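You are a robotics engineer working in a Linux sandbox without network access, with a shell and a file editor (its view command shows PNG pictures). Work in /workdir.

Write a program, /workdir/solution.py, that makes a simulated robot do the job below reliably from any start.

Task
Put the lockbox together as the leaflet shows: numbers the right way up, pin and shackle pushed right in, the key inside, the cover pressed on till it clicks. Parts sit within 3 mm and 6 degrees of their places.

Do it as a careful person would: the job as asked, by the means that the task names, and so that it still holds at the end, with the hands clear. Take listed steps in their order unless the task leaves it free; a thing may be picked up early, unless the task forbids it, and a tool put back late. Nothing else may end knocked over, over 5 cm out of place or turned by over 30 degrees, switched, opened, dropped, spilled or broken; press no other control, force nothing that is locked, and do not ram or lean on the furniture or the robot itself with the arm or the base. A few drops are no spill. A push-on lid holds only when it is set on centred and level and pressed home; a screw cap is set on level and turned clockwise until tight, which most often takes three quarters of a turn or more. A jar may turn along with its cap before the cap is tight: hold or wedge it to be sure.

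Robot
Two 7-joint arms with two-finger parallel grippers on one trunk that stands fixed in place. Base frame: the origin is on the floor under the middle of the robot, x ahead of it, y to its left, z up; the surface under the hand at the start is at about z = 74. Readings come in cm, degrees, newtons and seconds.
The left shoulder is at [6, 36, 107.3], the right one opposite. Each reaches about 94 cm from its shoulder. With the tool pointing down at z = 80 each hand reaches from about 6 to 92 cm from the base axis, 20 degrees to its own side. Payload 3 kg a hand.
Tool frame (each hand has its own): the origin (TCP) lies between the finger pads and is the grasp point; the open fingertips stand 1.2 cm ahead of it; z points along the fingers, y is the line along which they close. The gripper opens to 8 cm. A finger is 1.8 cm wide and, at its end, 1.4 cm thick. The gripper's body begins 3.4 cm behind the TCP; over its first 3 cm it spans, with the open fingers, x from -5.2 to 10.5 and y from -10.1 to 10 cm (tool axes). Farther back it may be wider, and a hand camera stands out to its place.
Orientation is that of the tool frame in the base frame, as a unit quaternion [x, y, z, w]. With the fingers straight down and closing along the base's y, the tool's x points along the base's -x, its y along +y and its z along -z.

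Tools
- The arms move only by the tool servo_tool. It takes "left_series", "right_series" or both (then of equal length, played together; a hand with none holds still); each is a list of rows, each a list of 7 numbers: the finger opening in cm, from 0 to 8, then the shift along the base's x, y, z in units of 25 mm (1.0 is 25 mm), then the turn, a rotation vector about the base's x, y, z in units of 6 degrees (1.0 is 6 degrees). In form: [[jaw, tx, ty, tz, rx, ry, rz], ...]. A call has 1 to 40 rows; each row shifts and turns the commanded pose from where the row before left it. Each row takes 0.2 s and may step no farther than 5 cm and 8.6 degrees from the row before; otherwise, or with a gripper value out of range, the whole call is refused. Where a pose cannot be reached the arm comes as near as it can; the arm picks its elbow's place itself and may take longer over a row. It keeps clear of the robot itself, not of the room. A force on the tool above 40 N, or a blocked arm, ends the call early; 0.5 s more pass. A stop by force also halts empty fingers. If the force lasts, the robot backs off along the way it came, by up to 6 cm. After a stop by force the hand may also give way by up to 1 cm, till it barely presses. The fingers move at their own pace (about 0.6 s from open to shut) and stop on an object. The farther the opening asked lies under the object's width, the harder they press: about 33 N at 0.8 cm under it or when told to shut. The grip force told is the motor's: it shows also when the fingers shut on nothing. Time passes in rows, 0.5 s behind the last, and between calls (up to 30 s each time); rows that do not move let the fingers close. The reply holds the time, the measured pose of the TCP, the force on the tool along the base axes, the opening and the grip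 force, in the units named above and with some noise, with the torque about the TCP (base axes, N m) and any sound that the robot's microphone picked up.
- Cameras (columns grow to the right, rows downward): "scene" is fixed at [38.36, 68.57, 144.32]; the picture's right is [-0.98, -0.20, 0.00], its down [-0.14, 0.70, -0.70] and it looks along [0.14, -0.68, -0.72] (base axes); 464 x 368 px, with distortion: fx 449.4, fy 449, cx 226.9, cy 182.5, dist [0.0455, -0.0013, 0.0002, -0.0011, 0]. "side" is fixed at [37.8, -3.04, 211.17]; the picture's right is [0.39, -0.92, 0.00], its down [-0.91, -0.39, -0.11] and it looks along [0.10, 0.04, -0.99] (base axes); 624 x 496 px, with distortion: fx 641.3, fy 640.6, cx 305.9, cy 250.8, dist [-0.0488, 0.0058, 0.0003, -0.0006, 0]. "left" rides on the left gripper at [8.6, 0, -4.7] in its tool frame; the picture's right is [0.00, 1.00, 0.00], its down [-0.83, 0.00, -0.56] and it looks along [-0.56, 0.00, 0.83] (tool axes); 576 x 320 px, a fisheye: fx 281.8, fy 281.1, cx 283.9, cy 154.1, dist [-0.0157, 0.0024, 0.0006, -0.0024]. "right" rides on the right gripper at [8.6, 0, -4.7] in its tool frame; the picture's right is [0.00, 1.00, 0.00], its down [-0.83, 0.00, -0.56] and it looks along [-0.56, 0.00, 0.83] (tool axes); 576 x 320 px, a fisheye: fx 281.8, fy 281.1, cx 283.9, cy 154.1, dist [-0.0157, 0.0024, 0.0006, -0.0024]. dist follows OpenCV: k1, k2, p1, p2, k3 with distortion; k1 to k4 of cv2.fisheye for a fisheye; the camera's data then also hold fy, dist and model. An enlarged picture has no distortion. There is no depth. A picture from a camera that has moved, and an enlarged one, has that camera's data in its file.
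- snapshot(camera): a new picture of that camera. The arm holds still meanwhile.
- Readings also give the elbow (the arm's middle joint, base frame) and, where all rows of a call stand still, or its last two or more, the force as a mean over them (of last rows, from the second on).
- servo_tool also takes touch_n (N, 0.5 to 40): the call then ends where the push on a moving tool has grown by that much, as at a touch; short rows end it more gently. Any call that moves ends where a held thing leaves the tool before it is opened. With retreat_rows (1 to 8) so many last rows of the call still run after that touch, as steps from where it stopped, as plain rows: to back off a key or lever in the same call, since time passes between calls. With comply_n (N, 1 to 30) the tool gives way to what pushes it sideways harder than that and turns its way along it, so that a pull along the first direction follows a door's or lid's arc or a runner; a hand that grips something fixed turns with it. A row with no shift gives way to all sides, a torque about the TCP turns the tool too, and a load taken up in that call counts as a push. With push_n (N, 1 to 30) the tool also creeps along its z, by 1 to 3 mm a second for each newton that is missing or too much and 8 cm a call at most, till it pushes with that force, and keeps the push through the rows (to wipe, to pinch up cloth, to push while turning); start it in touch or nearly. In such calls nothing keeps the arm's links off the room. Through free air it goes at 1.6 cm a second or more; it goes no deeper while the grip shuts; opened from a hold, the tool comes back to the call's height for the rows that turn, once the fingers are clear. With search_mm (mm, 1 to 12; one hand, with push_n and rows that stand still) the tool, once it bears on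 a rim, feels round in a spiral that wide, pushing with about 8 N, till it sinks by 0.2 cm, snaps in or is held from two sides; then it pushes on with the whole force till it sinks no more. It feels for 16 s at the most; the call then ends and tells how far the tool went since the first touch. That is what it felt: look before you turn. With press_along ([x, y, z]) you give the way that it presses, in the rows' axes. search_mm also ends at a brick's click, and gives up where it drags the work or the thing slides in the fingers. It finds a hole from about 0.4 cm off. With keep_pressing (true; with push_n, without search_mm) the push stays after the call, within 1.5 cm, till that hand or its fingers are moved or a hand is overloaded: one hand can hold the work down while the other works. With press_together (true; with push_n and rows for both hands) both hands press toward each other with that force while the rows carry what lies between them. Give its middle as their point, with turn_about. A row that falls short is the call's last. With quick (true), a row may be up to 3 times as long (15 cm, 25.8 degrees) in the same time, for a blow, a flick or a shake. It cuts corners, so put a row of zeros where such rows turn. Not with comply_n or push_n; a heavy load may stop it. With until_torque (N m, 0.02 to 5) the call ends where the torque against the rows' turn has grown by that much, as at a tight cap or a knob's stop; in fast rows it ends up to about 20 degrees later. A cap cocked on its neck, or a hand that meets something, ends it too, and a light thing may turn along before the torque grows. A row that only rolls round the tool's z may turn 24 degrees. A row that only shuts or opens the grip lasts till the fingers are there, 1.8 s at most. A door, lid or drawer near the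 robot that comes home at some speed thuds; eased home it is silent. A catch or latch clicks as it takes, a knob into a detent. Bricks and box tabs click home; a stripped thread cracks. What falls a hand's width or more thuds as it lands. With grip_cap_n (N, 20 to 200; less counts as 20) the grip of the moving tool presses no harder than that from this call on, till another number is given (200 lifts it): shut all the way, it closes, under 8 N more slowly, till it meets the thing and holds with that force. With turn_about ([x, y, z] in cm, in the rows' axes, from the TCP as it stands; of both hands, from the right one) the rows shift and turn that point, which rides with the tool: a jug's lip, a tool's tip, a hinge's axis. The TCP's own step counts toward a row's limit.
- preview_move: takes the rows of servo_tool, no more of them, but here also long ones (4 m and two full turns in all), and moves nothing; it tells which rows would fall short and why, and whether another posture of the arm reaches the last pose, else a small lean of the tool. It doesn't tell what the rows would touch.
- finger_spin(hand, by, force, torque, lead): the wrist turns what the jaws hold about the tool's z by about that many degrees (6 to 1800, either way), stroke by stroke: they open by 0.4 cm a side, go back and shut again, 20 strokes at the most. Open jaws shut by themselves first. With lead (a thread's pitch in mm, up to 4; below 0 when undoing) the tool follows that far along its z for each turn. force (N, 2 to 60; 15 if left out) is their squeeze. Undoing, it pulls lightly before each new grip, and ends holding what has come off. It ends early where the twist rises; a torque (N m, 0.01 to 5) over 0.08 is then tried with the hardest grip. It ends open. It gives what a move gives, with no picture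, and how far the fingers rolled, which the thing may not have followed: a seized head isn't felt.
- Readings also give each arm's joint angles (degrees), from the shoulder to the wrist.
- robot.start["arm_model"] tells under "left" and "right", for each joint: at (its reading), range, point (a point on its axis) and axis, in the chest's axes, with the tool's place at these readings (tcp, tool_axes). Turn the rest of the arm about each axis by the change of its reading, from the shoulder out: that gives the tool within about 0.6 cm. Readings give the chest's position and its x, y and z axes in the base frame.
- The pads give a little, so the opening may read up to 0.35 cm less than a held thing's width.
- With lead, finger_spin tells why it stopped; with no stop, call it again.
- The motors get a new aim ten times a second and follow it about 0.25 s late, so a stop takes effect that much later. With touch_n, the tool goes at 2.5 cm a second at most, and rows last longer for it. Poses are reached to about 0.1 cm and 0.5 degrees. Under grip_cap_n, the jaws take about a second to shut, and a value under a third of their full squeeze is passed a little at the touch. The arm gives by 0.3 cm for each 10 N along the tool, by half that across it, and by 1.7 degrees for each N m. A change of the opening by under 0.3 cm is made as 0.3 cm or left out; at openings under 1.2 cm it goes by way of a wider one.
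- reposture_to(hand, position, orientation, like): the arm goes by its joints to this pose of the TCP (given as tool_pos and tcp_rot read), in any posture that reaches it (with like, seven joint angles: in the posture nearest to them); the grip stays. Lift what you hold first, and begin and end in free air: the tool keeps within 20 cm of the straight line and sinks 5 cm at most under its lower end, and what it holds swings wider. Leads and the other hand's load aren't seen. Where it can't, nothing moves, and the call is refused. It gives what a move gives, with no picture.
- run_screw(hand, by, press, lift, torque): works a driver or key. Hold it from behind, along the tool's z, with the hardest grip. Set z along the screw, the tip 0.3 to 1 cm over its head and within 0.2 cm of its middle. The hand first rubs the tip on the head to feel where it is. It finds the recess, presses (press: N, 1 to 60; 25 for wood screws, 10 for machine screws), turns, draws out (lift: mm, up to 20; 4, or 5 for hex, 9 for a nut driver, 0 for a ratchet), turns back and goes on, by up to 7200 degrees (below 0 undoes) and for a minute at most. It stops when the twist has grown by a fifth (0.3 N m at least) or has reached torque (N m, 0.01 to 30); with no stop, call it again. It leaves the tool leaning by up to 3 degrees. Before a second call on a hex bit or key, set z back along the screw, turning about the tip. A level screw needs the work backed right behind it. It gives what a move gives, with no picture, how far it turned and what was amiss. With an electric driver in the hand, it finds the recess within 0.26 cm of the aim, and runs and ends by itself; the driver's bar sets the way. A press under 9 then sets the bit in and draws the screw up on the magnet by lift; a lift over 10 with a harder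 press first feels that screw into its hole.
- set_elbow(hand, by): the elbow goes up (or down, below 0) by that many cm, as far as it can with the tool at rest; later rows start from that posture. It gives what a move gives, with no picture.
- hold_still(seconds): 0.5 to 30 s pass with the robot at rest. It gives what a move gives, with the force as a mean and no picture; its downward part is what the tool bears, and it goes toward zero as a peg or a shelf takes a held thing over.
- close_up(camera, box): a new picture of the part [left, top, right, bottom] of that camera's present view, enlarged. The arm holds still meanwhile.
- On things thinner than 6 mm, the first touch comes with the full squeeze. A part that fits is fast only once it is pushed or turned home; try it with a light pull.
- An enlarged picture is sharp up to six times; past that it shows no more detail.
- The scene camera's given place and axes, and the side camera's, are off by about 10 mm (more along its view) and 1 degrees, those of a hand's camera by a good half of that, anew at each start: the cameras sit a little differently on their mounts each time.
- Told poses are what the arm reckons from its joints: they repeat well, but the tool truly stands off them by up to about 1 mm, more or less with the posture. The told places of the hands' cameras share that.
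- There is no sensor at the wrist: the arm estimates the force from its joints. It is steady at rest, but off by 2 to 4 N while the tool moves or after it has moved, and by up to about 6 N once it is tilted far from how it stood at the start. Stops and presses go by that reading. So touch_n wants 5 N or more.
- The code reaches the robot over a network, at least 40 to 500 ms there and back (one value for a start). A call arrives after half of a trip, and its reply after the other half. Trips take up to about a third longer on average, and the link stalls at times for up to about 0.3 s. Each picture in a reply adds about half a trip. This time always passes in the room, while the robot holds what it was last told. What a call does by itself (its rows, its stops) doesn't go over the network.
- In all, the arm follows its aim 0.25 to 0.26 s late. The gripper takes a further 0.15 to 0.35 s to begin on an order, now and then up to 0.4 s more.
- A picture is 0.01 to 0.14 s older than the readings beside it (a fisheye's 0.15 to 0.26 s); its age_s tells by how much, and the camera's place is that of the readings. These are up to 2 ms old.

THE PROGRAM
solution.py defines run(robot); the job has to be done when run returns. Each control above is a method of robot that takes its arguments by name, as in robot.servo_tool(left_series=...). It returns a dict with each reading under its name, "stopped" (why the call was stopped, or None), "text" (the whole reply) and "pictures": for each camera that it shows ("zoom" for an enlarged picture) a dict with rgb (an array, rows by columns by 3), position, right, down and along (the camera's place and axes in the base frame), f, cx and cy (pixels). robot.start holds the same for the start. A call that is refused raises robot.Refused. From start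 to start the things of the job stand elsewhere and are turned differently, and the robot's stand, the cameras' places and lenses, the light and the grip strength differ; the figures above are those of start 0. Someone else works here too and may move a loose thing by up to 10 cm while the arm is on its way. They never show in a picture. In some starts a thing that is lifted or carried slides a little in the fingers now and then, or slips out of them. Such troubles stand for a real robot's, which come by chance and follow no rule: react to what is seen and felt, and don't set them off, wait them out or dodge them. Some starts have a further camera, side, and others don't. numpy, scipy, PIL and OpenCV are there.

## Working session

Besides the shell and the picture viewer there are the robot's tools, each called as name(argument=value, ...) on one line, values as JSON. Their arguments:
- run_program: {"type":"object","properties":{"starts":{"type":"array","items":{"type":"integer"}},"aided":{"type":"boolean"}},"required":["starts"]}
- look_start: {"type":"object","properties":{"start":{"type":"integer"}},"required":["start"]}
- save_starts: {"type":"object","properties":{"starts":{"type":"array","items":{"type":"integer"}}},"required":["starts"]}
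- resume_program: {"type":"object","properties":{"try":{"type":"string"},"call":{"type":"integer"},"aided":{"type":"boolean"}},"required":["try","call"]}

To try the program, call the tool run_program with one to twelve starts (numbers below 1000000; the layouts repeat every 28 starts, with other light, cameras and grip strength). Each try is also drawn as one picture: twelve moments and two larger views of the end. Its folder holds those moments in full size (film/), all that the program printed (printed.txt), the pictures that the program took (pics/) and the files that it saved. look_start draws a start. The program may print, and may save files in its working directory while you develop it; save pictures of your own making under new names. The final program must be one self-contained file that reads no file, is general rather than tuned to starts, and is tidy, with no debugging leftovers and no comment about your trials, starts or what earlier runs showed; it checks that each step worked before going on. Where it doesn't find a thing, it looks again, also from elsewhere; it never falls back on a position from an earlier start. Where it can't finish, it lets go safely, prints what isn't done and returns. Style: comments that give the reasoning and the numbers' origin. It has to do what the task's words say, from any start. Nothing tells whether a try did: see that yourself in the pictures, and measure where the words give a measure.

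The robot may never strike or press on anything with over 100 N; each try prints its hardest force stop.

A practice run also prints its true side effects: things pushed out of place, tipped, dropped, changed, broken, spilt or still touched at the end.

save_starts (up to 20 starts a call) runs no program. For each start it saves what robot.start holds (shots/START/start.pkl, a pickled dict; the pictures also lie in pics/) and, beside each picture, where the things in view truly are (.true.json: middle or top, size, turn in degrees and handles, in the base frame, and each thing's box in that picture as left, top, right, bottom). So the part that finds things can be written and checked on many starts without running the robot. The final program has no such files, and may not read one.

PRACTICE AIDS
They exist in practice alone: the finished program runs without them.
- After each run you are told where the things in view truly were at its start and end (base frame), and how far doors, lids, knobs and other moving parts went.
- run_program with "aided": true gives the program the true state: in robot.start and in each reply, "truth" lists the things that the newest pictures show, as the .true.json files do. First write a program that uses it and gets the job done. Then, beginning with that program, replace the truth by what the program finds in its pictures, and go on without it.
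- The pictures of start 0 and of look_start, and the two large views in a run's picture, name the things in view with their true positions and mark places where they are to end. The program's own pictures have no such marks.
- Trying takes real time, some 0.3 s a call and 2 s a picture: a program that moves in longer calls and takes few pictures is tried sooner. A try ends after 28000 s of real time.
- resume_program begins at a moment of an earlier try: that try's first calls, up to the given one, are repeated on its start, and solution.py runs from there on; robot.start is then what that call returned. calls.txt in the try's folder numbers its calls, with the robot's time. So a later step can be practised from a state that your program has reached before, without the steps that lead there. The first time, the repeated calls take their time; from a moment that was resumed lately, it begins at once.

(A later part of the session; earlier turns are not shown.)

```bash
cd /workdir; ls; wc -l src/*; cat build.sh; cat src/10_geom.py src/20_view.py src/30_parts.py
```

```text
__pycache__
base.py
build.sh
c1.py
c2.py
c3.py
c4.py
d1.py
d2.py
d3.py
d4.py
d5.py
d6.py
dbg.py
dev.py
ed.py
exp.py
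exp_a.py
exp_b.py
exp_c.py
exp_d.py
exp_e.py
exp_f.py
exp_g.py
geo0.py
lay.py
m0.py
m1.py
m2.py
m3.py
m4.py
m5.py
m6.py
mont.py
p1.py
pics
runs
s1.py
s2.py
s3.py
s4.py
shots
show.sh
solution.py
src
start0
t1.py
t2.py
t3.py
t4.py
t5.py
v
xlib.py
   75 src/10_geom.py
  255 src/20_view.py
  174 src/30_parts.py
  162 src/40_arm.py
  242 src/50_find.py
  181 src/60_scene.py
  238 src/70_plan.py
  374 src/80_job.py
 1701 total
#!/bin/bash
# usage: build.sh [extra files appended]
cd /workdir; cat src/[0-8]*.py "$@" > solution.py; python3 -m py_compile solution.py && wc -l solution.py
import contextlib
import functools
import math
from collections import namedtuple
from dataclasses import dataclass, replace

import cv2
import numpy as np
from scipy import ndimage
from scipy.spatial.transform import Rotation

# ---------------------------------------------------------------------------
# Poses: 4 x 4 matrices, cm and degrees
# ---------------------------------------------------------------------------

X, Y, Z = np.eye(3)


def unit(v):
    v = np.asarray(v, float)
    return v / np.maximum(np.linalg.norm(v, axis=-1, keepdims=True), 1e-12)


def pose(place=(0, 0, 0), axes=np.eye(3)):
    T = np.eye(4)
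    T[:3, :3], T[:3, 3] = axes, place
    return T


def shift(x, y, z):
    return pose((x, y, z))


def turn(axis, degrees=1.0):
    return pose(axes=Rotation.from_rotvec(np.asarray(axis, float) * degrees, degrees=True).as_matrix())


def inverse(T):
    return pose(-T[:3, :3].T @ T[:3, 3], T[:3, :3].T)


def carry(T, points):
    return np.asarray(points, float) @ T[:3, :3].T + T[:3, 3]


def rotation_vector(T):
    return Rotation.from_matrix(T[:3, :3]).as_rotvec(degrees=True)


def as_pose(six):
    """Pose from a shift (cm) and a rotation vector (degrees)."""
    return pose(six[:3]) @ turn(six[3:])


def as_six(T):
    return np.r_[T[:3, 3], rotation_vector(T)]


def yaw_of(T):
    return math.degrees(math.atan2(T[1, 0], T[0, 0]))


def gap(A, B):
    """Distance and angle between two poses."""
    return np.linalg.norm(A[:3, 3] - B[:3, 3]), np.linalg.norm(rotation_vector(inverse(A) @ B))


def between(A, B, share):
    """The pose that lies this share of the straight way from A to B."""
    return pose(A[:3, 3] + share * (B[:3, 3] - A[:3, 3]),
                (turn(rotation_vector(B @ inverse(A)), share) @ A)[:3, :3])


def raised(T, by):
    return shift(0, 0, by) @ T


# ---------------------------------------------------------------------------
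# Pictures, and fitting a part's edges to them
# ---------------------------------------------------------------------------

class View:
    """An enlarged (hence undistorted) picture, the pose of the tool, and that of the camera on the tool."""

    def __init__(self, picture, tool, mount):
        self.rgb = picture["rgb"]
        self.f, self.centre = picture["f"], np.array([picture["cx"], picture["cy"]])
        self.tool, self.camera = tool, tool @ mount
        self.channels = {}

    @property
    def eye(self):
        return self.camera[:3, 3]

    def project(self, points):
        seen = carry(inverse(self.camera), points)
        return seen[..., :2] / np.maximum(seen[..., 2:], 1e-3) * self.f + self.centre

    def rays(self, pixels):
        flat = (np.asarray(pixels, float) - self.centre) / self.f
        return unit(np.concatenate([flat, np.ones_like(flat[..., :1])], -1) @ self.camera[:3, :3].T)

    def on_level(self, pixels, z):
        rays = self.rays(pixels)
        return self.eye + rays * ((z - self.eye[2]) / rays[..., 2:])

    def channel(self, name):
        """A picture in which the part is dark. Logarithms make a step independent of the light."""
        if name not in self.channels:
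            logs = np.log(cv2.GaussianBlur(self.rgb.astype(np.float32), (0, 0), 0.9) + 20)
            self.channels[name] = logs @ np.float32(CHANNELS[name])
        return self.channels[name]

    def slopes(self, name, sigma):
        """A channel's slopes, downward and across, after a blur of about sigma pixels."""
        sigma = 1.2 ** round(math.log(max(sigma, 1.0), 1.2))
        if (name, sigma) not in self.channels:
            self.channels[name, sigma] = np.gradient(cv2.GaussianBlur(self.channel(name), (0, 0), sigma) * sigma)
        return self.channels[name, sigma]

    def holds(self, pixels):
        return ((pixels >= 0) & (pixels <= np.subtract(self.rgb.shape[1::-1], 1))).all(-1)

    def sample(self, image, pixels):
        return ndimage.map_coordinates(image, [pixels[..., 1], pixels[..., 0]], order=1, cval=np.nan)


# Weights of log red, green and blue.
CHANNELS = {"grey": (1 / 3, 1 / 3, 1 / 3), "slate": (1.3, 0.0, -0.3), "brass": (-0.4, -0.6, 1.0),
            "steel": (1.0, 0.0, -1.0), "warm": (-1.0, 0.0, 1.0), "red": (-1.0, 1.0, 0.0)}

# Samples of a part's edges: points, their tangents, and vectors toward the darker side
# (zero where either side may be the darker one).
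Edges = namedtuple("Edges", "points along inward")


def join(*edges):
    return Edges(*(np.concatenate(column) for column in zip(*edges)))


def select(edges, keep):
    return Edges(*(column[keep] for column in edges))


def line(a, b, inward, spacing=0.25):
    a, b = np.array(a, float), np.array(b, float)
    length = np.linalg.norm(b - a)
    # The ends are left out: the picture is blurred round a corner.
    margin = min(0.12 / length, 0.2)
    shares = np.linspace(margin, 1 - margin, max(3, int(length / spacing)))[:, None]
    ones = np.ones_like(shares)
    return Edges(a + shares * (b - a), ones * (b - a) / length, ones * np.asarray(inward, float))


def opening(x0, x1, y0, y1, z, dark=1.0):
    """The rim of a rectangular opening in a level face."""
    return join(line((x0, y0, z), (x1, y0, z), Y * dark), line((x0, y1, z), (x1, y1, z), -Y * dark),
                line((x0, y0, z), (x0, y1, z), X * dark), line((x1, y0, z), (x1, y1, z), -X * dark))


def box_outline(low, high, eye):
    """The edges of a dark box at which a face that the eye sees meets one that it doesn't."""
    corners = np.array([low, high], float)
    seen = np.array([eye < corners[0], eye > corners[1]])
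    found = []
    for k in range(3):
        i, j = (k + 1) % 3, (k + 2) % 3
        for side_i, side_j in np.ndindex(2, 2):
            if seen[side_i, i] != seen[side_j, j]:
                ends = corners.copy()
                ends[:, i], ends[:, j] = corners[side_i, i], corners[side_j, j]
                found.append(line(*ends, corners.mean(0) - ends.mean(0)))
    return join(*found)


def rod_outline(axis, along, radius, eye, dark=1.0):
    """Both outlines of a round rod, given points on its axis and its direction there."""
    along = np.broadcast_to(along, axis.shape)
    sight = eye - axis
    sight -= along * (sight * along).sum(1, keepdims=True)
    lean = radius / np.linalg.norm(sight, axis=1, keepdims=True)
    sides = [unit(sight) * lean + sign * np.cross(along, unit(sight)) * np.sqrt(1 - lean ** 2)
             for sign in (1, -1)]
    return join(*(Edges(axis + radius * side, along, -side * dark) for side in sides))


def ring(x, radius, count=48):
    """A circle round the x axis; inward points to its middle."""
    angle = np.linspace(0, 2 * np.pi, count, endpoint=False)[:, None]
    out = np.cos(angle) * Y + np.sin(angle) * Z
    return Edges(x * X + radius * out, np.cross(X, out), -out)


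def placed(T, edges):
    return Edges(carry(T, edges.points), edges.along @ T[:3, :3].T, edges.inward @ T[:3, :3].T)


def facing(edges, eye):
    """How squarely the eye looks at the outer side of each edge, from -1 to 1."""
    return -(unit(eye - edges.points) * edges.inward).sum(1)


def behind_box(points, eye, low, high):
    """Which points a box hides from the eye."""
    way = eye - points
    way = np.where(abs(way) < 1e-9, 1e-9, way)
    a, b = (np.asarray(low) - points) / way, (np.asarray(high) - points) / way
    enter, leave = np.minimum(a, b).max(-1), np.maximum(a, b).min(-1)
    return (enter < leave) & (leave > 0) & (enter < 1)


Trace = namedtuple("Trace", "points pixels normals signed")


def trace(model, T, view, screens):
    """Where a model's visible edges lie in a view; screens are posed boxes that hide things."""
    edges = model(carry(inverse(T), view.eye))
    points = carry(T, edges.points)
    shown = np.ones(len(points), bool)
    for S, low, high in screens:
        shown &= ~behind_box(carry(inverse(S), points), carry(inverse(S), view.eye), low, high)
    edges, points = select(edges, shown), points[shown]
    pixels = view.project(points)
    normals = unit(view.project(carry(T, edges.points + 0.01 * edges.along)) - pixels)[:, ::-1] * (1, -1)
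    darker = (normals * (view.project(carry(T, edges.points + 0.01 * edges.inward)) - pixels)).sum(1)
    return Trace(points, pixels, normals * np.where(darker > 0, -1, 1)[:, None], edges.inward.any(1))


def find_edges(view, channel, traced, reach):
    """For each traced point: how many pixels along its normal the best edge lies, and its slope."""
    steps = np.arange(-reach - 2, reach + 3)
    tangents = traced.normals[:, ::-1] * (1, -1)
    grid = (traced.pixels[:, None, None] + traced.normals[:, None, None] * steps[:, None, None]
            + tangents[:, None, None] * np.array([-3, -1.5, 0, 1.5, 3])[:, None])
    profile = view.sample(view.channel(channel), grid).mean(2)
    slope = (profile[:, 2:] - profile[:, :-2]) / 2
    inside = np.isfinite(slope).all(1)
    slope = np.nan_to_num(np.where(traced.signed[:, None], slope, abs(slope)))
    a, b, c = slope[:, :-2], slope[:, 1:-1], slope[:, 2:]
    # The root keeps a strong edge farther off from outbidding a clear one close by.
    merit = np.sqrt(np.maximum(b, 0)) * ((b >= a) & (b >= c)) * (1 - 0.6 * (steps[2:-2] / reach) ** 2)
    rows, best = np.arange(len(merit)), merit.argmax(1)
    a, b, c = a[rows, best], b[rows, best], c[rows, best]
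    offset = steps[2:-2][best] + np.clip(0.5 * (a - c) / np.minimum(a - 2 * b + c, -1e-9), -0.5, 0.5)
    return offset, np.where(merit[rows, best] > 0, b, 0), inside


FAINTEST_EDGE = 0.012  # slope of the log picture per pixel; the grain stays under half of this

Fit = namedtuple("Fit", "T score information", defaults=[None])


def fit(models, T, views, spread, channel="grey", reach=0.3, screens=(), prior=None):
    """Moves a part's pose T till its edges lie on those of the views.

    models gives the part's edges for an eye (one for all views, or one each). spread tells how far
    the part may be from the prior, along and about its own axes. reach (cm) is how far off an edge
    is looked for at first. The score is the share of the edges in view that were found in place.
    """
    models = models if isinstance(models, list) else [models] * len(views)
    prior = T if prior is None else prior
    stiffness = np.diag(1 / np.asarray(spread, float) ** 2)
    for share in (1, 1, 0.7, 0.5, 0.3, 0.15, 0, 0):
        rows, misses, trusts, widths, count, near = [], [], [], [], 0, 1.5
        for model, view in zip(models, views):
            traced = trace(model, T, view, screens)
            seen = carry(inverse(view.camera), traced.points)
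            if not len(seen):
                continue
            scale = view.f / max(np.median(seen[:, 2]), 1)
            near = max(near, 0.035 * scale)  # the shapes are known to about a third of a millimetre
            pixels = int(np.clip(share * reach * scale, max(3, 0.035 * scale + 1), 60))
            offset, slope, inside = find_edges(view, channel, traced, pixels)
            # How an edge's pixel moves along its normal when its point moves, in the part's axes.
            pull = np.c_[traced.normals, -(traced.normals * seen[:, :2]).sum(1) / seen[:, 2]]
            pull = (pull * view.f / seen[:, 2:]) @ (inverse(T) @ view.camera)[:3, :3].T
            lever = np.cross(carry(inverse(T), traced.points), pull) * math.radians(1)
            good = inside & (slope > FAINTEST_EDGE)
            count += inside.sum()
            rows.append(np.c_[pull, lever][good])
            misses.append(offset[good])
            trusts.append(np.minimum(slope[good] / (3 * FAINTEST_EDGE), 1))
            widths.append(np.full(good.sum(), pixels / 3))
        if count < 12:
            return Fit(T, 0.0)
        rows, misses, trusts, widths = (np.concatenate(v) for v in (rows, misses, trusts, widths))
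        step, away = np.zeros(6), as_six(inverse(prior) @ T)
        for _ in range(6):
            weights = trusts / (1 + ((misses - rows @ step) / widths) ** 2) ** 2 / (2 * widths) ** 2
            information = rows.T @ (rows * weights[:, None]) + stiffness
            step = np.linalg.solve(information, rows.T @ (misses * weights) - stiffness @ away)
        T = T @ as_pose(step)
        score = (abs(misses - rows @ step) < near).sum() / count
    return Fit(T, score, information)


def merits(models, T, views, moves, channel="grey", blur=0.15, screens=()):
    """For each pose T @ move: how well the part's edges meet the blurred edges of the views (-1 to 1)."""
    models = models if isinstance(models, list) else [models] * len(views)
    poses, merit = T @ moves, np.zeros(len(moves))
    for model, view in zip(models, views):
        traced = trace(model, T, view, screens)
        keep = slice(None, None, 1 + len(traced.points) // 120)
        own = carry(inverse(T), traced.points[keep])
        down, across = view.slopes(channel, blur * view.f / np.linalg.norm(view.eye - T[:3, 3]))
        for first in range(0, len(poses), 4000):
            batch = poses[first:first + 4000]
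            pixels = np.rint(view.project(own @ batch[:, :3, :3].transpose(0, 2, 1) + batch[:, None, :3, 3]))
            inside = view.holds(pixels)
            u, v = np.where(inside[..., None], pixels, 0).astype(int).transpose(2, 0, 1)
            slope = across[v, u] * traced.normals[keep, 0] + down[v, u] * traced.normals[keep, 1]
            slope = np.where(traced.signed[keep], slope, abs(slope))
            # Saturating the slope counts edges rather than their contrast.
            merit[first:first + 4000] += (np.tanh(slope / 0.12) * inside).sum(1) / max(len(own), 1)
    return merit / len(views)


def search(models, T, views, moves, channel="grey", blur=0.15, screens=()):
    merit = merits(models, T, views, moves, channel, blur, screens)
    return Fit(T @ moves[merit.argmax()], merit.max())


def grid(*ranges):
    """All poses with each of the six numbers taken from its range, given as (half width, step)."""
    axes = [np.arange(-round(r[0] / r[1]), round(r[0] / r[1]) + 1) * r[1] if r else [0] for r in ranges]
    six = np.stack(np.meshgrid(*axes, indexing="ij"), -1).reshape(-1, 6).astype(float)
    moves = np.tile(np.eye(4), (len(six), 1, 1))
    moves[:, :3, :3] = Rotation.from_rotvec(six[:, 3:], degrees=True).as_matrix()
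    moves[:, :3, 3] = six[:, :3]
    return moves


# ---------------------------------------------------------------------------
# The parts' shapes (cm), measured in enlarged pictures. In the finished box all their frames
# lie as the case's does: x toward the pin's head, y toward the shackle, z up.
# ---------------------------------------------------------------------------

@dataclass(frozen=True, eq=False)
class Part:
    name: str
    edges: object  # eye -> Edges, both in the part's frame
    channel: str  # the picture in which it is dark
    low: tuple  # two corners of the box round it
    high: tuple


AXLE = np.array([0.0, 0.2, -0.89])  # on the line of the pin; the case's origin is the middle of its top
CRADLES = (-1.8, 0.0, 1.8)
LEAFLET_SLOPE = 60.0
LEG = 2.21  # the shackle's legs and their holes lie this far from the middle


# The case's side walls, and the walls across it round key pocket, wheel compartment and slot.
WALLS = [*(((x0, -7.2, -3.8), (x1, 7.2, 0)) for x0, x1 in ((-3.9, -3.29), (3.29, 3.9))),
         *(((-3.9, y0, -3.8), (3.9, y1, 0)) for y0, y1 in ((-7.2, -6.7), (-3.51, -3.0), (3.4, 3.93), (5.2, 7.2)))]


def case_edges(eye):
    """The outline (without the feet), and the rims of key pocket, wheel compartment and slot."""
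    return join(box_outline((-3.9, -7.2, -3.63), (3.9, 7.2, 0), eye), opening(-3.2, 3.2, -6.7, -3.51, 0),
                opening(-3.29, 3.29, -3.0, 3.4, 0), opening(-3.29, 3.29, 3.93, 5.2, 0))


def wheel_edges(eye):
    """The white band's borders, and the black faces' outlines."""
    near = np.sign(eye[0])
    found = []
    for side in (1, -1):
        border = ring(side * 0.49, 1.595, 60)
        found.append(select(border._replace(inward=border.inward * 0 + side * X), facing(border, eye) > 0.25))
    front, back = ring(near * 0.595, 1.545, 60), ring(-near * 0.595, 1.545, 60)
    if abs(unit(eye)[0]) > 0.1:
        found.append(select(front, facing(front, eye) < -0.15))
    return join(*found, select(back, facing(back, eye) > 0.25))


def pin_edges(eye):
    found = [rod_outline(np.linspace(-4.0, 2.3, 25)[:, None] * X, X, 0.233, eye),
             rod_outline(np.linspace(3.2, 4.35, 8)[:, None] * X, X, 0.62, eye),
             Edges(np.tile(-4.48 * X, (3, 1)), np.tile(unit(np.cross(X, eye)), (3, 1)), np.tile(X, (3, 1)))]
    for x, side in ((3.07, -1), (4.54, 1)):
        rim = ring(x, 0.62, 32)
        outline = facing(rim, eye) * np.sign(side * (x - eye[0])) > 0.2
        found.append(select(rim._replace(inward=rim.inward * 0 - side * X), outline))
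    return join(*found)


def shackle_edges(eye):
    """The bow, and the legs with their necks and knobs."""
    angle = np.radians(np.linspace(10, 170, 24))[:, None]
    out = np.cos(angle) * X + np.sin(angle) * Y
    found = [rod_outline(1.54 * Y + LEG * out, np.cross(Z, out), 0.39, eye)]
    for x in (LEG, -LEG):
        found += [rod_outline(x * X + np.linspace(-3.4, 1.4, 20)[:, None] * Y, Y, 0.39, eye),
                  rod_outline(x * X + np.linspace(-4.1, -3.87, 3)[:, None] * Y, Y, 0.25, eye)]
        knob = np.array([x, -4.36, 0])
        sight = unit(eye - knob)
        ahead = unit(sight * sight[1] - Y)
        angle = np.radians(np.linspace(-90, 90, 13))[:, None]
        out = np.cos(angle) * ahead + np.sin(angle) * np.cross(ahead, sight)
        found.append(Edges(knob + 0.39 * out, np.cross(sight, out), -out))
    return join(*found)


def key_edges(eye):
    """The red head, a square with round corners and 0.86 cm high under its bevels, and the blade."""
    found = []
    for quarter in range(4):
        side = join(line((1.26, -0.65, 0), (1.26, 0.65, 0), -X, 0.15),
                    placed(shift(0.65, 0.65, 0) @ turn(Y, -90), select(ring(0, 0.61, 16), slice(13, 16))))
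        found.append(placed(shift(-1.56, 0, 0) @ turn(Z, 90 * quarter), side))
    head = join(*found)
    head = select(head, (head.points[:, 0] < -0.4) | (abs(head.points[:, 1]) > 0.5))
    head = head._replace(points=head.points - 0.43 * np.sign(facing(head, eye))[:, None] * Z)
    return join(head, line((0.3, -0.45, 0), (2.3, -0.45, 0), Y, 0.12), line((0.3, 0.35, 0), (2.3, 0.35, 0), -Y))


def cover_edges(eye):
    """The plate, its three windows and the straight strokes of the word KEYS."""
    top = 0.35
    found = [box_outline((-3.89, -7.2, 0), (3.89, 7.2, top), eye)]
    for x in CRADLES:
        # Of a window's wall that the eye sees, it is the lower edge that stands out.
        for side in (1, -1):
            wall = x + side * 0.76
            z = top * (side * (eye[0] - wall) > 0)
            found.append(line((wall, -1.34, z), (wall, 1.73, z), side * X))
        z = top * (eye[1] > 1.73)
        found.append(line((x - 0.76, 1.73, z), (x + 0.76, 1.73, z), Y))
    for a, b, inward in (((-2.14, -5.82), (-2.14, -4.65), -X), ((-0.96, -5.82), (-0.96, -4.65), -X),
                         ((-0.96, -5.82), (-0.04, -5.82), -Y), ((-0.96, -4.65), (-0.04, -4.65), Y),
                         ((0.44, -5.82), (0.44, -5.35), -X), ((0.75, -5.82), (0.75, -5.35), X)):
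        found.append(line((*a, top), (*b, top), inward, 0.11))
    return join(*found)


def leaflet_edges(eye):
    """The leaflet's lower edge and its three darkest drawings; the origin is under the middle of that edge."""
    found = [line((-21, 0.5, 0), (21, 0.5, 0), -Y, 1.5)]
    for drawing in (((-19.5, 18.6), (-12.1, 16.4), (-10.6, 19.1), (-10.6, 20.6), (-17.3, 22.6), (-19.6, 20)),
                    ((0.6, 6.5), (6.5, 4.9), (7.9, 7.3), (7.8, 9), (2.6, 10.3), (0.6, 8.4)),
                    ((10.5, 5.6), (16.9, 5.6), (16.9, 9.1), (10.5, 9.1))):
        outline = np.c_[drawing, np.zeros(len(drawing))]
        found += [line(a, b, np.cross(Z, b - a), 0.8) for a, b in zip(outline, np.roll(outline, -1, 0))]
    return placed(turn(X, LEAFLET_SLOPE), join(*found))


CASE = Part("case", case_edges, "slate", (-3.9, -7.2, -3.8), (3.9, 7.2, 0))
WHEEL = Part("wheel", wheel_edges, "grey", (-0.6, -1.55, -1.55), (0.6, 1.55, 1.55))
PIN = Part("pin", pin_edges, "brass", (-4.55, -0.65, -0.65), (4.55, 0.65, 0.65))
SHACKLE = Part("shackle", shackle_edges, "grey", (-2.65, -4.75, -0.4), (2.65, 4.15, 0.4))
KEY = Part("key", key_edges, "warm", (-2.8, -1.3, -0.5), (2.8, 1.3, 0.5))
COVER = Part("cover", cover_edges, "slate", (-3.9, -7.2, -1.5), (3.9, 7.2, 1.55))
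LEAFLET = Part("leaflet", leaflet_edges, "grey", (-21, 0, 0), (21, 19.5, 26.5))


def corners(T, low, high, margin=0.0):
    ends = np.array([np.subtract(low, margin), np.add(high, margin)])
    return carry(T, [ends[index, range(3)] for index in np.ndindex(2, 2, 2)])


def pad_edges(width):
    """The black finger pads' edges on the camera's side, in the tool's frame."""
    found = []
    for side in (1, -1):
        def corner(x, y, z):
            return x, side * (width / 2 + y), z
        found += [line(corner(0.93, 0.2, 0.957), corner(0.93, 0.935, 0.957), -Z, 0.06),
                  line(corner(0.93, 0.935, 0.957), corner(0.93, 0.935, -0.595), -side * Y, 0.1),
                  line(corner(0.93, 0.805, -0.595), corner(-0.76, 0.805, -0.595), -side * Y, 0.1),
                  line(corner(-0.76, 0.805, -0.595), corner(-0.76, 0.2, -0.595), X, 0.06)]
    return lambda eye: join(*found)


TIP = 1.24  # the fingertips touch things this far ahead of the TCP
# The hand's body, its camera, the box at its back and the wrist, in the tool's frame.
HAND_BOXES = (((-3.1, -10.1, -10), (3.1, 10.1, -3.4)), ((3, -1.6, -9), (10.6, 1.6, -4.4)),
              ((-5.3, -3, -8.2), (-3, 3, -4.6)), ((-4.6, -4.6, -22), (4.6, 4.6, -10)))


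def finger_boxes(width):
    """Both fingers at an opening: 1.8 by 1.45 cm at the end, and thicker toward the hand."""
    return [((-half, min(ys), back), (half, max(ys), front))
            for half, thick, back, front in ((0.9, 1.45, -0.6, TIP), (1.0, 2.0, -1.8, -0.6), (1.1, 2.7, -3.4, -1.8))
            for ys in (np.array([width / 2, width / 2 + thick]) * side for side in (1, -1))]


def skin(boxes, spacing):
    """Points all over the faces of some boxes."""
    points = []
    for low, high in boxes:
        axes = [np.linspace(a, b, 2 + int((b - a) / spacing)) for a, b in zip(low, high)]
        for k in range(3):
            faces = axes[:k] + [axes[k][[0, -1]]] + axes[k + 1:]
            points.append(np.stack(np.meshgrid(*faces), -1).reshape(-1, 3))
    return np.concatenate(points)


HAND_POINTS = skin(HAND_BOXES, 1.4)


@functools.cache
def finger_points(width):
    return skin(finger_boxes(width), 0.6)
```

```bash
cd /workdir; cat src/40_arm.py src/50_find.py
```

```text
# ---------------------------------------------------------------------------
# One arm and its camera
# ---------------------------------------------------------------------------

DOWN = turn(Y, 180)  # fingers down, closing along the base's y, camera on the robot's side
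ROW_CM, ROW_DEGREES, MOST_ROWS = 2.5, 6.0, 40  # units and length of a servo_tool call


class Trouble(Exception):
    """A step did not go as it should."""


def hand_pose(place, yaw, pitch=0.0):
    """Fingers down, turned by yaw; a positive pitch leans the wrist away from the camera's side."""
    return pose(place) @ turn(Z, yaw) @ turn(Y, pitch) @ DOWN


def lean_and_yaw(T):
    """Splits a tool's orientation into a lean from the vertical and a turn about it."""
    axis = np.cross(-Z, T[:3, 2])
    lean = unit(axis) * math.degrees(math.atan2(np.linalg.norm(axis), -T[2, 2]))
    return lean, yaw_of(turn(lean, -1) @ T @ DOWN)


class Arm:
    def __init__(self, robot, name):
        self.robot, self.name = robot, name
        self.side = 1 if name == "left" else -1
        start = robot.start
        self.shoulder = np.add(start["chest position"], start["arm_model"][name]["point"][0])
        self.lens = start["pictures"][name]
        self.read(start)
        # The camera's pose on the tool: at first as it is told, which is some millimetres off.
        u, _, vt = np.linalg.svd(np.array([self.lens[axis] for axis in ("right", "down", "along")]).T)
        self.mount = self.told_mount = inverse(self.T) @ pose(self.lens["position"], u @ vt)
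        self.calibration = 0.0  # the score of the fit that gave the mount
        self.jaw = float(np.clip(self.width, 0, 8))
        self.standby = hand_pose((33, 46 * self.side, 104), 0)  # beside the work, out of the other arm's way

    def read(self, reply):
        mine = {key[len(self.name) + 1:]: v for key, v in reply.items() if key.startswith(self.name + "_")}
        self.T = pose(mine["tool_pos"], Rotation.from_quat(mine["tcp_rot"]).as_matrix())
        self.width, self.force, self.joints = mine["width"], np.array(mine["force"]), mine["joint angles"]
        self.reply = reply

    # --- moving

    def wind(self, T):
        """About where the last joint stands at a pose; it goes from -119 to 209 on this scale."""
        x, y = T[:2, 3] - self.shoulder[:2]
        return (self.side * (math.degrees(math.atan2(y, x)) - lean_and_yaw(T)[1]) + 135) % 360 - 135

    def stretch(self, T):
        """Distance from the shoulder to the wrist, which lies 21 cm behind the TCP and 8.8 cm aside."""
        flange = T[:3, 3] - 21 * T[:3, 2] - self.shoulder
        return np.linalg.norm(flange - 8.8 * unit(flange - T[:3, 2] * (flange @ T[:3, 2])))

    def comfortable(self, T):
        # Upper arm and forearm are 71.9 cm long together.
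        return -107 < self.wind(T) < 197 and 24 < self.stretch(T) < 70.5

    def path(self, A, B, step):
        """Poses along the straight way from A to B, turning the way that the last joint allows."""
        (lean_a, yaw_a), (lean_b, yaw_b) = lean_and_yaw(A), lean_and_yaw(B)
        rough = self.side * (self.wind(A) - self.wind(B))
        spin = (yaw_b - yaw_a - rough + 180) % 360 - 180 + rough
        count = max(1, math.ceil(gap(A, B)[0] / step),
                    math.ceil((abs(spin) + np.linalg.norm(lean_b - lean_a)) / min(8.0, 4 * step)))
        return [pose(A[:3, 3] + s * (B[:3, 3] - A[:3, 3])) @ turn(lean_a + s * (lean_b - lean_a))
                @ turn(Z, yaw_a + s * spin) @ DOWN for s in np.arange(1, count + 1) / count]

    def through(self, goals, step):
        poses = [self.T]
        for goal in goals:
            poses += self.path(poses[-1], goal, step)
        return poses

    def rows(self, poses):
        return [[self.jaw, *((B[:3, 3] - A[:3, 3]) / ROW_CM).tolist(),
                 *(rotation_vector(B @ inverse(A)) / ROW_DEGREES).tolist()]
                for A, B in zip(poses, poses[1:])]

    def reaches(self, *goals):
        """Whether the robot expects to get through these poses, the other arm standing as it does."""
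        poses = self.through(goals, 4.0)
        poses = poses[:-1:math.ceil(len(poses) / (MOST_ROWS - 1))] + poses[-1:]
        try:
            return "fall short" not in self.robot.preview_move(**{self.name + "_series": self.rows(poses)})["text"]
        except self.robot.Refused:
            return False

    def send(self, rows, **options):
        """Runs the rows and tells why they were stopped, if they were."""
        for first in range(0, len(rows), MOST_ROWS):
            series = {self.name + "_series": rows[first:first + MOST_ROWS]}
            self.read(self.robot.servo_tool(**series, **options))
            if self.reply["stopped"]:
                break
        return self.reply["stopped"]

    def move(self, *goals, step=4.0, **options):
        # The still row at the end lets the arm catch up before it is read.
        return self.send(self.rows(self.through(goals, step) + [goals[-1]]), **options)

    def go(self, *goals, step=4.0):
        """Moves through free air and ends exactly at the last goal."""
        stopped = self.move(*goals, step=step)
        for _ in range(2):
            distance, angle = gap(self.T, goals[-1])
            if stopped or (distance < 0.05 and angle < 0.3):
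                break
            stopped = self.move(goals[-1], step=min(step, 1.0))
        if stopped or gap(self.T, goals[-1])[0] > 0.5:
            raise Trouble(f"the {self.name} hand didn't get where it was sent ({stopped or 'out of reach'})")

    def set_jaw(self, width, **options):
        self.jaw = float(width)
        self.send(self.rows([self.T] * 3), **options)

    # --- looking

    def fingers(self):
        return [(self.T, *box) for box in finger_boxes(self.width)]

    def look(self, points):
        """An enlarged picture that shows these points, as far as the camera sees them."""
        seen = carry(inverse(self.T @ self.mount), points)
        off_axis = np.arctan2(np.linalg.norm(seen[:, :2], axis=1), seen[:, 2])
        pixels = unit(seen[:, :2]) * off_axis[:, None] * self.lens["f"] + (self.lens["cx"], self.lens["cy"])
        size = np.array(self.lens["rgb"].shape[1::-1])
        # An enlargement is sharp up to six times, so a smaller box gains nothing.
        half = np.clip(np.ptp(pixels, axis=0) / 2, size[0] / 12, 170)
        half = np.minimum(half, size / 2)
        middle = np.clip((pixels.min(0) + pixels.max(0)) / 2, half, size - half)
        return self.look_in(np.r_[middle - half, middle + half])

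    def look_in(self, box):
        reply = self.robot.close_up(camera=self.name, box=[int(v) for v in box])
        return View(reply["pictures"]["zoom"], self.T, self.mount)

    def calibrate(self):
        """Finds the camera's true place in the hand from the finger pads, seen at two openings."""
        views, models = [], []
        for width in (8.0, 2.5):
            self.set_jaw(width)
            for side in (1, -1):
                view = self.look(corners(self.T @ shift(0, side * (width / 2 + 0.6), 0), -np.ones(3), np.ones(3), 0.7))
                view.camera = self.told_mount
                views.append(view)
                models.append(pad_edges(self.width))
        rough = search(models, np.eye(4), views, grid((1.8, 0.15), (1.5, 0.15), (1.8, 0.15), 0, 0, 0), blur=0.12).T
        pads = fit(models, rough, views, (1, 1, 1, 0.6, 0.6, 0.6), reach=0.15)
        pads = fit(models, pads.T, views, (1, 1, 1, 0.6, 0.6, 0.6), reach=0.05, prior=rough)
        if pads.score > self.calibration:
            self.mount, self.calibration = inverse(pads.T) @ self.told_mount, pads.score

    def aimed(self, target, distance, yaw, pitch=0.0):
        """The tool's pose that has the target in the middle of the picture."""
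        T = hand_pose((0, 0, 0), yaw, pitch)
        return pose(target - carry(T @ self.mount, Z * distance)) @ T


# ---------------------------------------------------------------------------
# Finding and measuring the parts
# ---------------------------------------------------------------------------

# How far a pixel differs from the table in a channel, in logarithms. Each limit lies about midway
# between the material and its nearest rival: shadow, the table, wood, and wood again.
TINTS = {"dark": ("slate", -0.42), "wood": ("steel", 0.22), "brass": ("brass", -0.48), "red": ("red", -0.5)}


@dataclass(frozen=True, eq=False)
class Rest:
    """A way for a part to lie, and how to look for it."""
    part: Part
    lift: np.ndarray  # its pose over the spot of the table under its origin
    tint: str
    anchor: tuple  # this point of the part lies...
    near: float  # ...within so many cm of the tint (if negative: so far inside it)
    step: float  # between the places that are tried
    turn: float  # between the yaws that are tried; no edge is then missed by much over half a step
    guise: Part = None  # how the part looks there, if not as it does in the hand

    @property
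    def looks(self):
        return self.guise or self.part


CASE_STANDING = Rest(CASE, shift(0, 0, 3.82), "dark", (0, 0, 0), -2.0, 0.5, 5)
COVER_LYING = Rest(COVER, shift(0, 0, 2.0), "dark", (0, 0, 0.35), -2.0, 0.6, 6)
COVER_ON_TABLE = replace(COVER_LYING, lift=shift(0, 0, 1.5))
WHEEL_STANDING = Rest(WHEEL, shift(0, 0, 1.55), "dark", (0, 0, 0), 1.0, 0.25, 12)
PIN_LYING = Rest(PIN, shift(0, 0, 0.43) @ turn(Y, -3.3), "brass", (3.8, 0, 0), 0.3, 0.25, 3)
PIN_IN_GROOVE = replace(PIN_LYING, lift=shift(0, 0, 1.5))
# Steel mirrors what it lies on and has a shadow beside it: on wood only its colour tells it apart,
# and on the table either side of its outline may be the darker one.
SHACKLE_ON_BLOCK = Rest(SHACKLE, shift(0, 0, 2.2), "wood", (0, -1, -0.4), -1.0, 0.3, 5, replace(
    SHACKLE, channel="steel", edges=lambda eye: (lambda e: select(e, e.points[:, 1] < 1.6))(shackle_edges(eye))))
SHACKLE_LYING = Rest(SHACKLE, shift(0, 0, 0.39), "dark", (0, 3.75, 0), 0.3, 0.3, 5, replace(
    SHACKLE, edges=lambda eye: (lambda e: e._replace(inward=0 * e.inward))(shackle_edges(eye))))
KEY_LYING = Rest(KEY, shift(0, 0, 0.5), "red", (-1.56, 0, 0.4), -0.5, 0.2, 8)

# In the order of search: what is found first is not mistaken for something else later.
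RESTS = {COVER: [COVER_LYING], KEY: [KEY_LYING], PIN: [PIN_LYING], SHACKLE: [SHACKLE_ON_BLOCK], WHEEL: [WHEEL_STANDING]}

FLAT = (1, 1, 0.03, 0.05, 0.05, 8)  # spreads for a part that may only slide and turn on a level face


def level_grid(xs, ys, z):
    return np.stack(np.broadcast_arrays(np.asarray(xs, float)[:, None], np.asarray(ys, float)[None], z), -1)


def silhouette(view, T, low, high, margin=0.0):
    """The pixels that a posed box covers."""
    mask = np.zeros(view.rgb.shape[:2], np.uint8)
    pixels = np.clip(view.project(corners(T, low, high, margin)), -5000, 5000)
    return cv2.fillConvexPoly(mask, cv2.convexHull(pixels.astype(np.int32)), 1) > 0


def mounted(model, T):
    """A model as it is seen from a frame in which it has the pose T."""
    return lambda eye: placed(T, model(carry(inverse(T), eye)))


def sweep(part, view, T, yaws, offsets, blur, screens, pivot=(0, 0, 0)):
    """Poses and merits of the part, turned from T about an upright axis through its pivot, and slid."""
    poses, merit = [], []
    for yaw in yaws:
        turned = pose(carry(T, pivot)) @ turn(Z, yaw) @ pose(-carry(T, pivot)) @ T
        moves = np.tile(np.eye(4), (len(offsets), 1, 1))
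        moves[:, :3, 3] = offsets @ turned[:3, :3]
        poses.append(turned @ moves)
        merit.append(merits(part.edges, turned, [view], moves, part.channel, blur, screens))
    return np.concatenate(poses), np.concatenate(merit)


def refine(part, T, view, spread, screens=(), frame=None):
    """Fits a part that is known to within 3 mm. The spreads hold in the given frame, by default its own."""
    frame = T if frame is None else frame
    model = mounted(part.edges, inverse(frame) @ T)
    found = fit(model, frame, [view], spread, part.channel, 0.25, screens)
    found = fit(model, found.T, [view], spread, part.channel, 0.08, screens, prior=frame)
    return Fit(found.T @ inverse(frame) @ T, found.score)


def contrast(part, T, view, screens):
    """How strong the part's edges are in the picture, up to 1."""
    return merits(part.edges, T, [view], np.eye(4)[None], part.channel, 0.08, screens)[0]


def measure(part, T, view, radius, angle, screens=()):
    """A part that has slid up to radius cm and turned up to angle degrees from T."""
    steps = np.arange(-radius, radius + 0.01, 0.15)
    yaw_step = math.degrees(0.25 / np.linalg.norm(part.high[:2]))
    yaws = np.linspace(-angle, angle, 2 * math.ceil(angle / yaw_step) + 1)
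    poses, merit = sweep(part, view, T, yaws, level_grid(steps, steps, 0.0).reshape(-1, 3), 0.12, screens)
    T = poses[merit.argmax()]
    # The case is large enough for its size in the picture to tell its height better than the table does.
    return refine(part, T, view, (1, 1, 0.2, *FLAT[3:]) if part is CASE else FLAT, screens, pose(T[:3, 3]))


def measure_cover(T, views, screens=()):
    """The cover may lean on something, by up to about 25 degrees."""
    for moves, blur in ((grid((0.6, 0.3), (0.6, 0.3), (0.9, 0.3), (27, 3), (24, 4), (6, 3)), 0.3),
                        (grid((0.3, 0.15), (0.45, 0.15), (0.3, 0.15), (3, 1.5), (3, 1.5), (2, 1)), 0.12)):
        T = search(COVER.edges, T, views, moves, COVER.channel, blur, screens).T
    return fit(COVER.edges, T, views, (1, 1, 1, 9, 9, 9), COVER.channel, 0.25, screens)


def measure_held(part, T, view, screens):
    """Between the pads a part can slide along the tool's x and z, and turn about its y."""
    spread = (0.3, 0.1, 0.3, 0.5, 4, 1.5)
    found = refine(part, T, view, spread, screens, view.tool)
    if found.score < 0.7:
        held = inverse(view.tool) @ T
        frame = search(mounted(part.edges, held), view.tool, [view],
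                       grid((1, 0.1), 0, (1, 0.1), 0, (15, 1), 0), part.channel, 0.1, screens).T
        found = max(found, refine(part, frame @ held, view, spread, screens, frame), key=lambda f: f.score)
    return found


def measure_slide(part, T, view, way, distances, screens):
    """A part that has gone one of these distances along a way."""
    moves = np.array([pose(distance * way @ T[:3, :3]) for distance in distances])
    T = search(part.edges, T, [view], moves, part.channel, 0.08, screens).T
    return Fit(T, fit(part.edges, T, [view], (0.05, 0.05, 0.05, 0.1, 0.1, 0.3), part.channel, 0.1, screens).score)


class Overview:
    """A view from well above the table, with its pixels sorted by material."""

    def __init__(self, view, table):
        self.view, self.table = view, table
        self.hand = [(view.tool, *box) for box in finger_boxes(8.0)]
        self.usable = ~np.any([silhouette(view, *finger, 0.35) for finger in self.hand], 0)
        self.untaken = self.usable.copy()  # the pixels that no thing has been found in yet
        # Most of the work area is bare table, so the median there is the table's colour.
        pixels = view.project(level_grid(range(36, 80), range(-40, 40), table))
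        u, v = pixels[view.holds(pixels)].astype(int).T
        self.tints = {}
        for tint, (channel, limit) in TINTS.items():
            image = view.channel(channel)
            self.tints[tint] = (image - np.median(image[v, u])) / limit > 1
        self.tints["dark"] &= ~self.tints["wood"]

    def at(self, mask, points):
        """A mask's values at points in the room; False outside the usable picture."""
        pixels = self.view.project(points)
        inside = self.view.holds(pixels)
        u, v = np.moveaxis(np.where(inside[..., None], np.rint(pixels), 0).astype(int), -1, 0)
        return inside & (mask & self.usable)[v, u]

    def spots(self, rest):
        """Groups of places where a rest's anchor may be."""
        level = self.table + carry(rest.lift, rest.anchor)[2]
        near = rest.near * self.view.f / (self.view.eye[2] - level)
        mask = self.tints[rest.tint] & self.untaken
        if near < 0:
            # Windows, letters and the shackle's legs leave holes in a tint.
            mask = cv2.morphologyEx(np.uint8(mask), cv2.MORPH_CLOSE, np.ones((2 * int(-0.6 * near) + 1,) * 2))
            mask = ndimage.distance_transform_edt(ndimage.binary_fill_holes(mask)) > -near
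        elif mask.any():
            mask = ndimage.distance_transform_edt(~mask) <= near
        labels, count = ndimage.label(mask)
        for label in range(1, count + 1):
            places = self.view.on_level(np.argwhere(labels == label)[:, ::-1], level)
            places = places[unit(self.view.eye - places)[:, 2] > 0.7]  # seen within 45 degrees of the vertical
            places = np.unique(np.rint(places[:, :2] / rest.step), axis=0) * rest.step
            if len(places):
                yield np.c_[places, np.full(len(places), level)]

    def candidates(self, rest):
        """Fits of a part, scored by how strong and how complete its edges are."""
        part = rest.looks
        for places in self.spots(rest):
            middle = places.mean(0)
            poses, merit = sweep(part, self.view, pose(middle - carry(rest.lift, rest.anchor)) @ rest.lift,
                                 np.arange(0, 180 if part is WHEEL else 360, rest.turn), places - middle,
                                 0.7 * rest.step, self.hand, rest.anchor)
            # Wheels may stand close together, in one group.
            for _ in range(3 if part is WHEEL else 1):
                if merit.max() > 0.2:
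                    T = poses[merit.argmax()]
                    # Blurred, the case looks much the same either way round.
                    for yaw in (0, 180) if part is CASE else (0,):
                        found = refine(part, T @ turn(Z, yaw), self.view, FLAT, self.hand, pose(T[:3, 3]))
                        yield Fit(found.T, contrast(part, found.T, self.view, self.hand) * (0.5 + 0.5 * found.score))
                    merit[np.linalg.norm(poses[:, :3, 3] - T[:3, 3], axis=1) < 1.5] = -1


def find_leaflet(view, table):
    """It faces the robot from the far side of the work area."""
    T = shift(82, 0, table) @ turn(Z, -90)
    rough = search(LEAFLET.edges, T, [view], grid((32, 1), (22, 1), 0, 0, 0, (24, 4)), blur=0.8)
    return search(LEAFLET.edges, rough.T, [view], grid((1.2, 0.3), (1.2, 0.3), 0, 0, 0, (4, 1)), blur=0.3)


def find_near_edge(view, table):
    """The table's edge on the robot's side, as a pose whose x points onto the table."""
    T = shift(28, view.eye[1], table)
    moves = grid((16, 0.25), 0, 0, 0, 0, (10, 1))
    merit = merits(lambda eye: line((0, -22, 0), (0, 22, 0), -X, 0.5), T, [view], moves, blur=0.3)
    # The robot's own base has straight edges too, but they lie nearer.
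    clear = merit > 0.5 * merit.max()
    farthest = clear & (moves[:, 0, 3] > moves[clear, 0, 3].max() - 2)
    return T @ moves[np.where(farthest, merit, -1).argmax()]


# The digits 0 to 9 as one stroke each, in hundredths of a cm to the right and down from their middles.
DIGITS = (((-11, -27), (11, -27), (11, 27), (-11, 27), (-11, -27)),
          ((-7, -20), (3, -27), (3, 28)),
          ((-11, -16), (-11, -27), (11, -27), (11, -10), (-11, 17), (-11, 27), (11, 27)),
          ((-11, -16), (-11, -27), (11, -27), (11, -2), (0, -2), (11, -2), (11, 27), (-11, 27), (-11, 15)),
          ((6, 27), (6, -27), (-12, 13), (12, 13)),
          ((11, -27), (-9, -27), (-11, -4), (11, -7), (11, 27), (-11, 27), (-11, 16)),
          ((-11, -5), (11, -5), (11, 27), (-11, 27), (-11, -27), (11, -27), (11, -19)),
          ((-11, -27), (11, -27), (-4, 27)),
          ((11, -2), (11, -27), (-11, -27), (-11, -2), (11, -2), (11, 27), (-11, 27), (-11, -2)),
          ((11, 5), (-11, 5), (-11, -27), (11, -27), (11, 27), (-11, 27), (-11, 19)))


def digit_strip():
    """The ink on a wheel's band (10 cm round), with a row for each degree."""
    canvas = np.zeros((1000, 58), np.uint8)
    strokes = [np.int32(stroke) + (29, 50 + 100 * digit) for digit, stroke in enumerate(DIGITS)]
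    cv2.polylines(canvas, strokes, False, 255, 10)
    return cv2.GaussianBlur(cv2.resize(np.float32(canvas), (21, 360), interpolation=cv2.INTER_AREA), (0, 0), 1.0)


def digits_upright(view, W):
    """Above 0 if the digits of the wheel at W stand upright toward its y; the size tells how clearly."""
    eye = carry(inverse(W), view.eye)
    angle = math.atan2(-eye[1], eye[2]) + np.radians(np.arange(-66, 67))[:, None]
    x = np.radians(np.arange(-13, 14)) * 1.595
    band = np.stack(np.broadcast_arrays(x, -1.595 * np.sin(angle), 1.595 * np.cos(angle)), -1)
    grey = np.nan_to_num(view.sample(view.channel("grey"), view.project(carry(W, band))))
    # Each row is compared with its own white, as the band darkens round the wheel.
    ink = np.float32(1 - np.exp(grey - grey.max(1, keepdims=True)))
    strip = np.tile(digit_strip(), (2, 1))
    misfits = [1 - max(cv2.matchTemplate(strip, seen[:, k:k + 21].copy(), cv2.TM_CCOEFF_NORMED).max()
                       for k in range(7)) for seen in (ink, ink[::-1, ::-1])]
    return math.log(misfits[1] / misfits[0])
```

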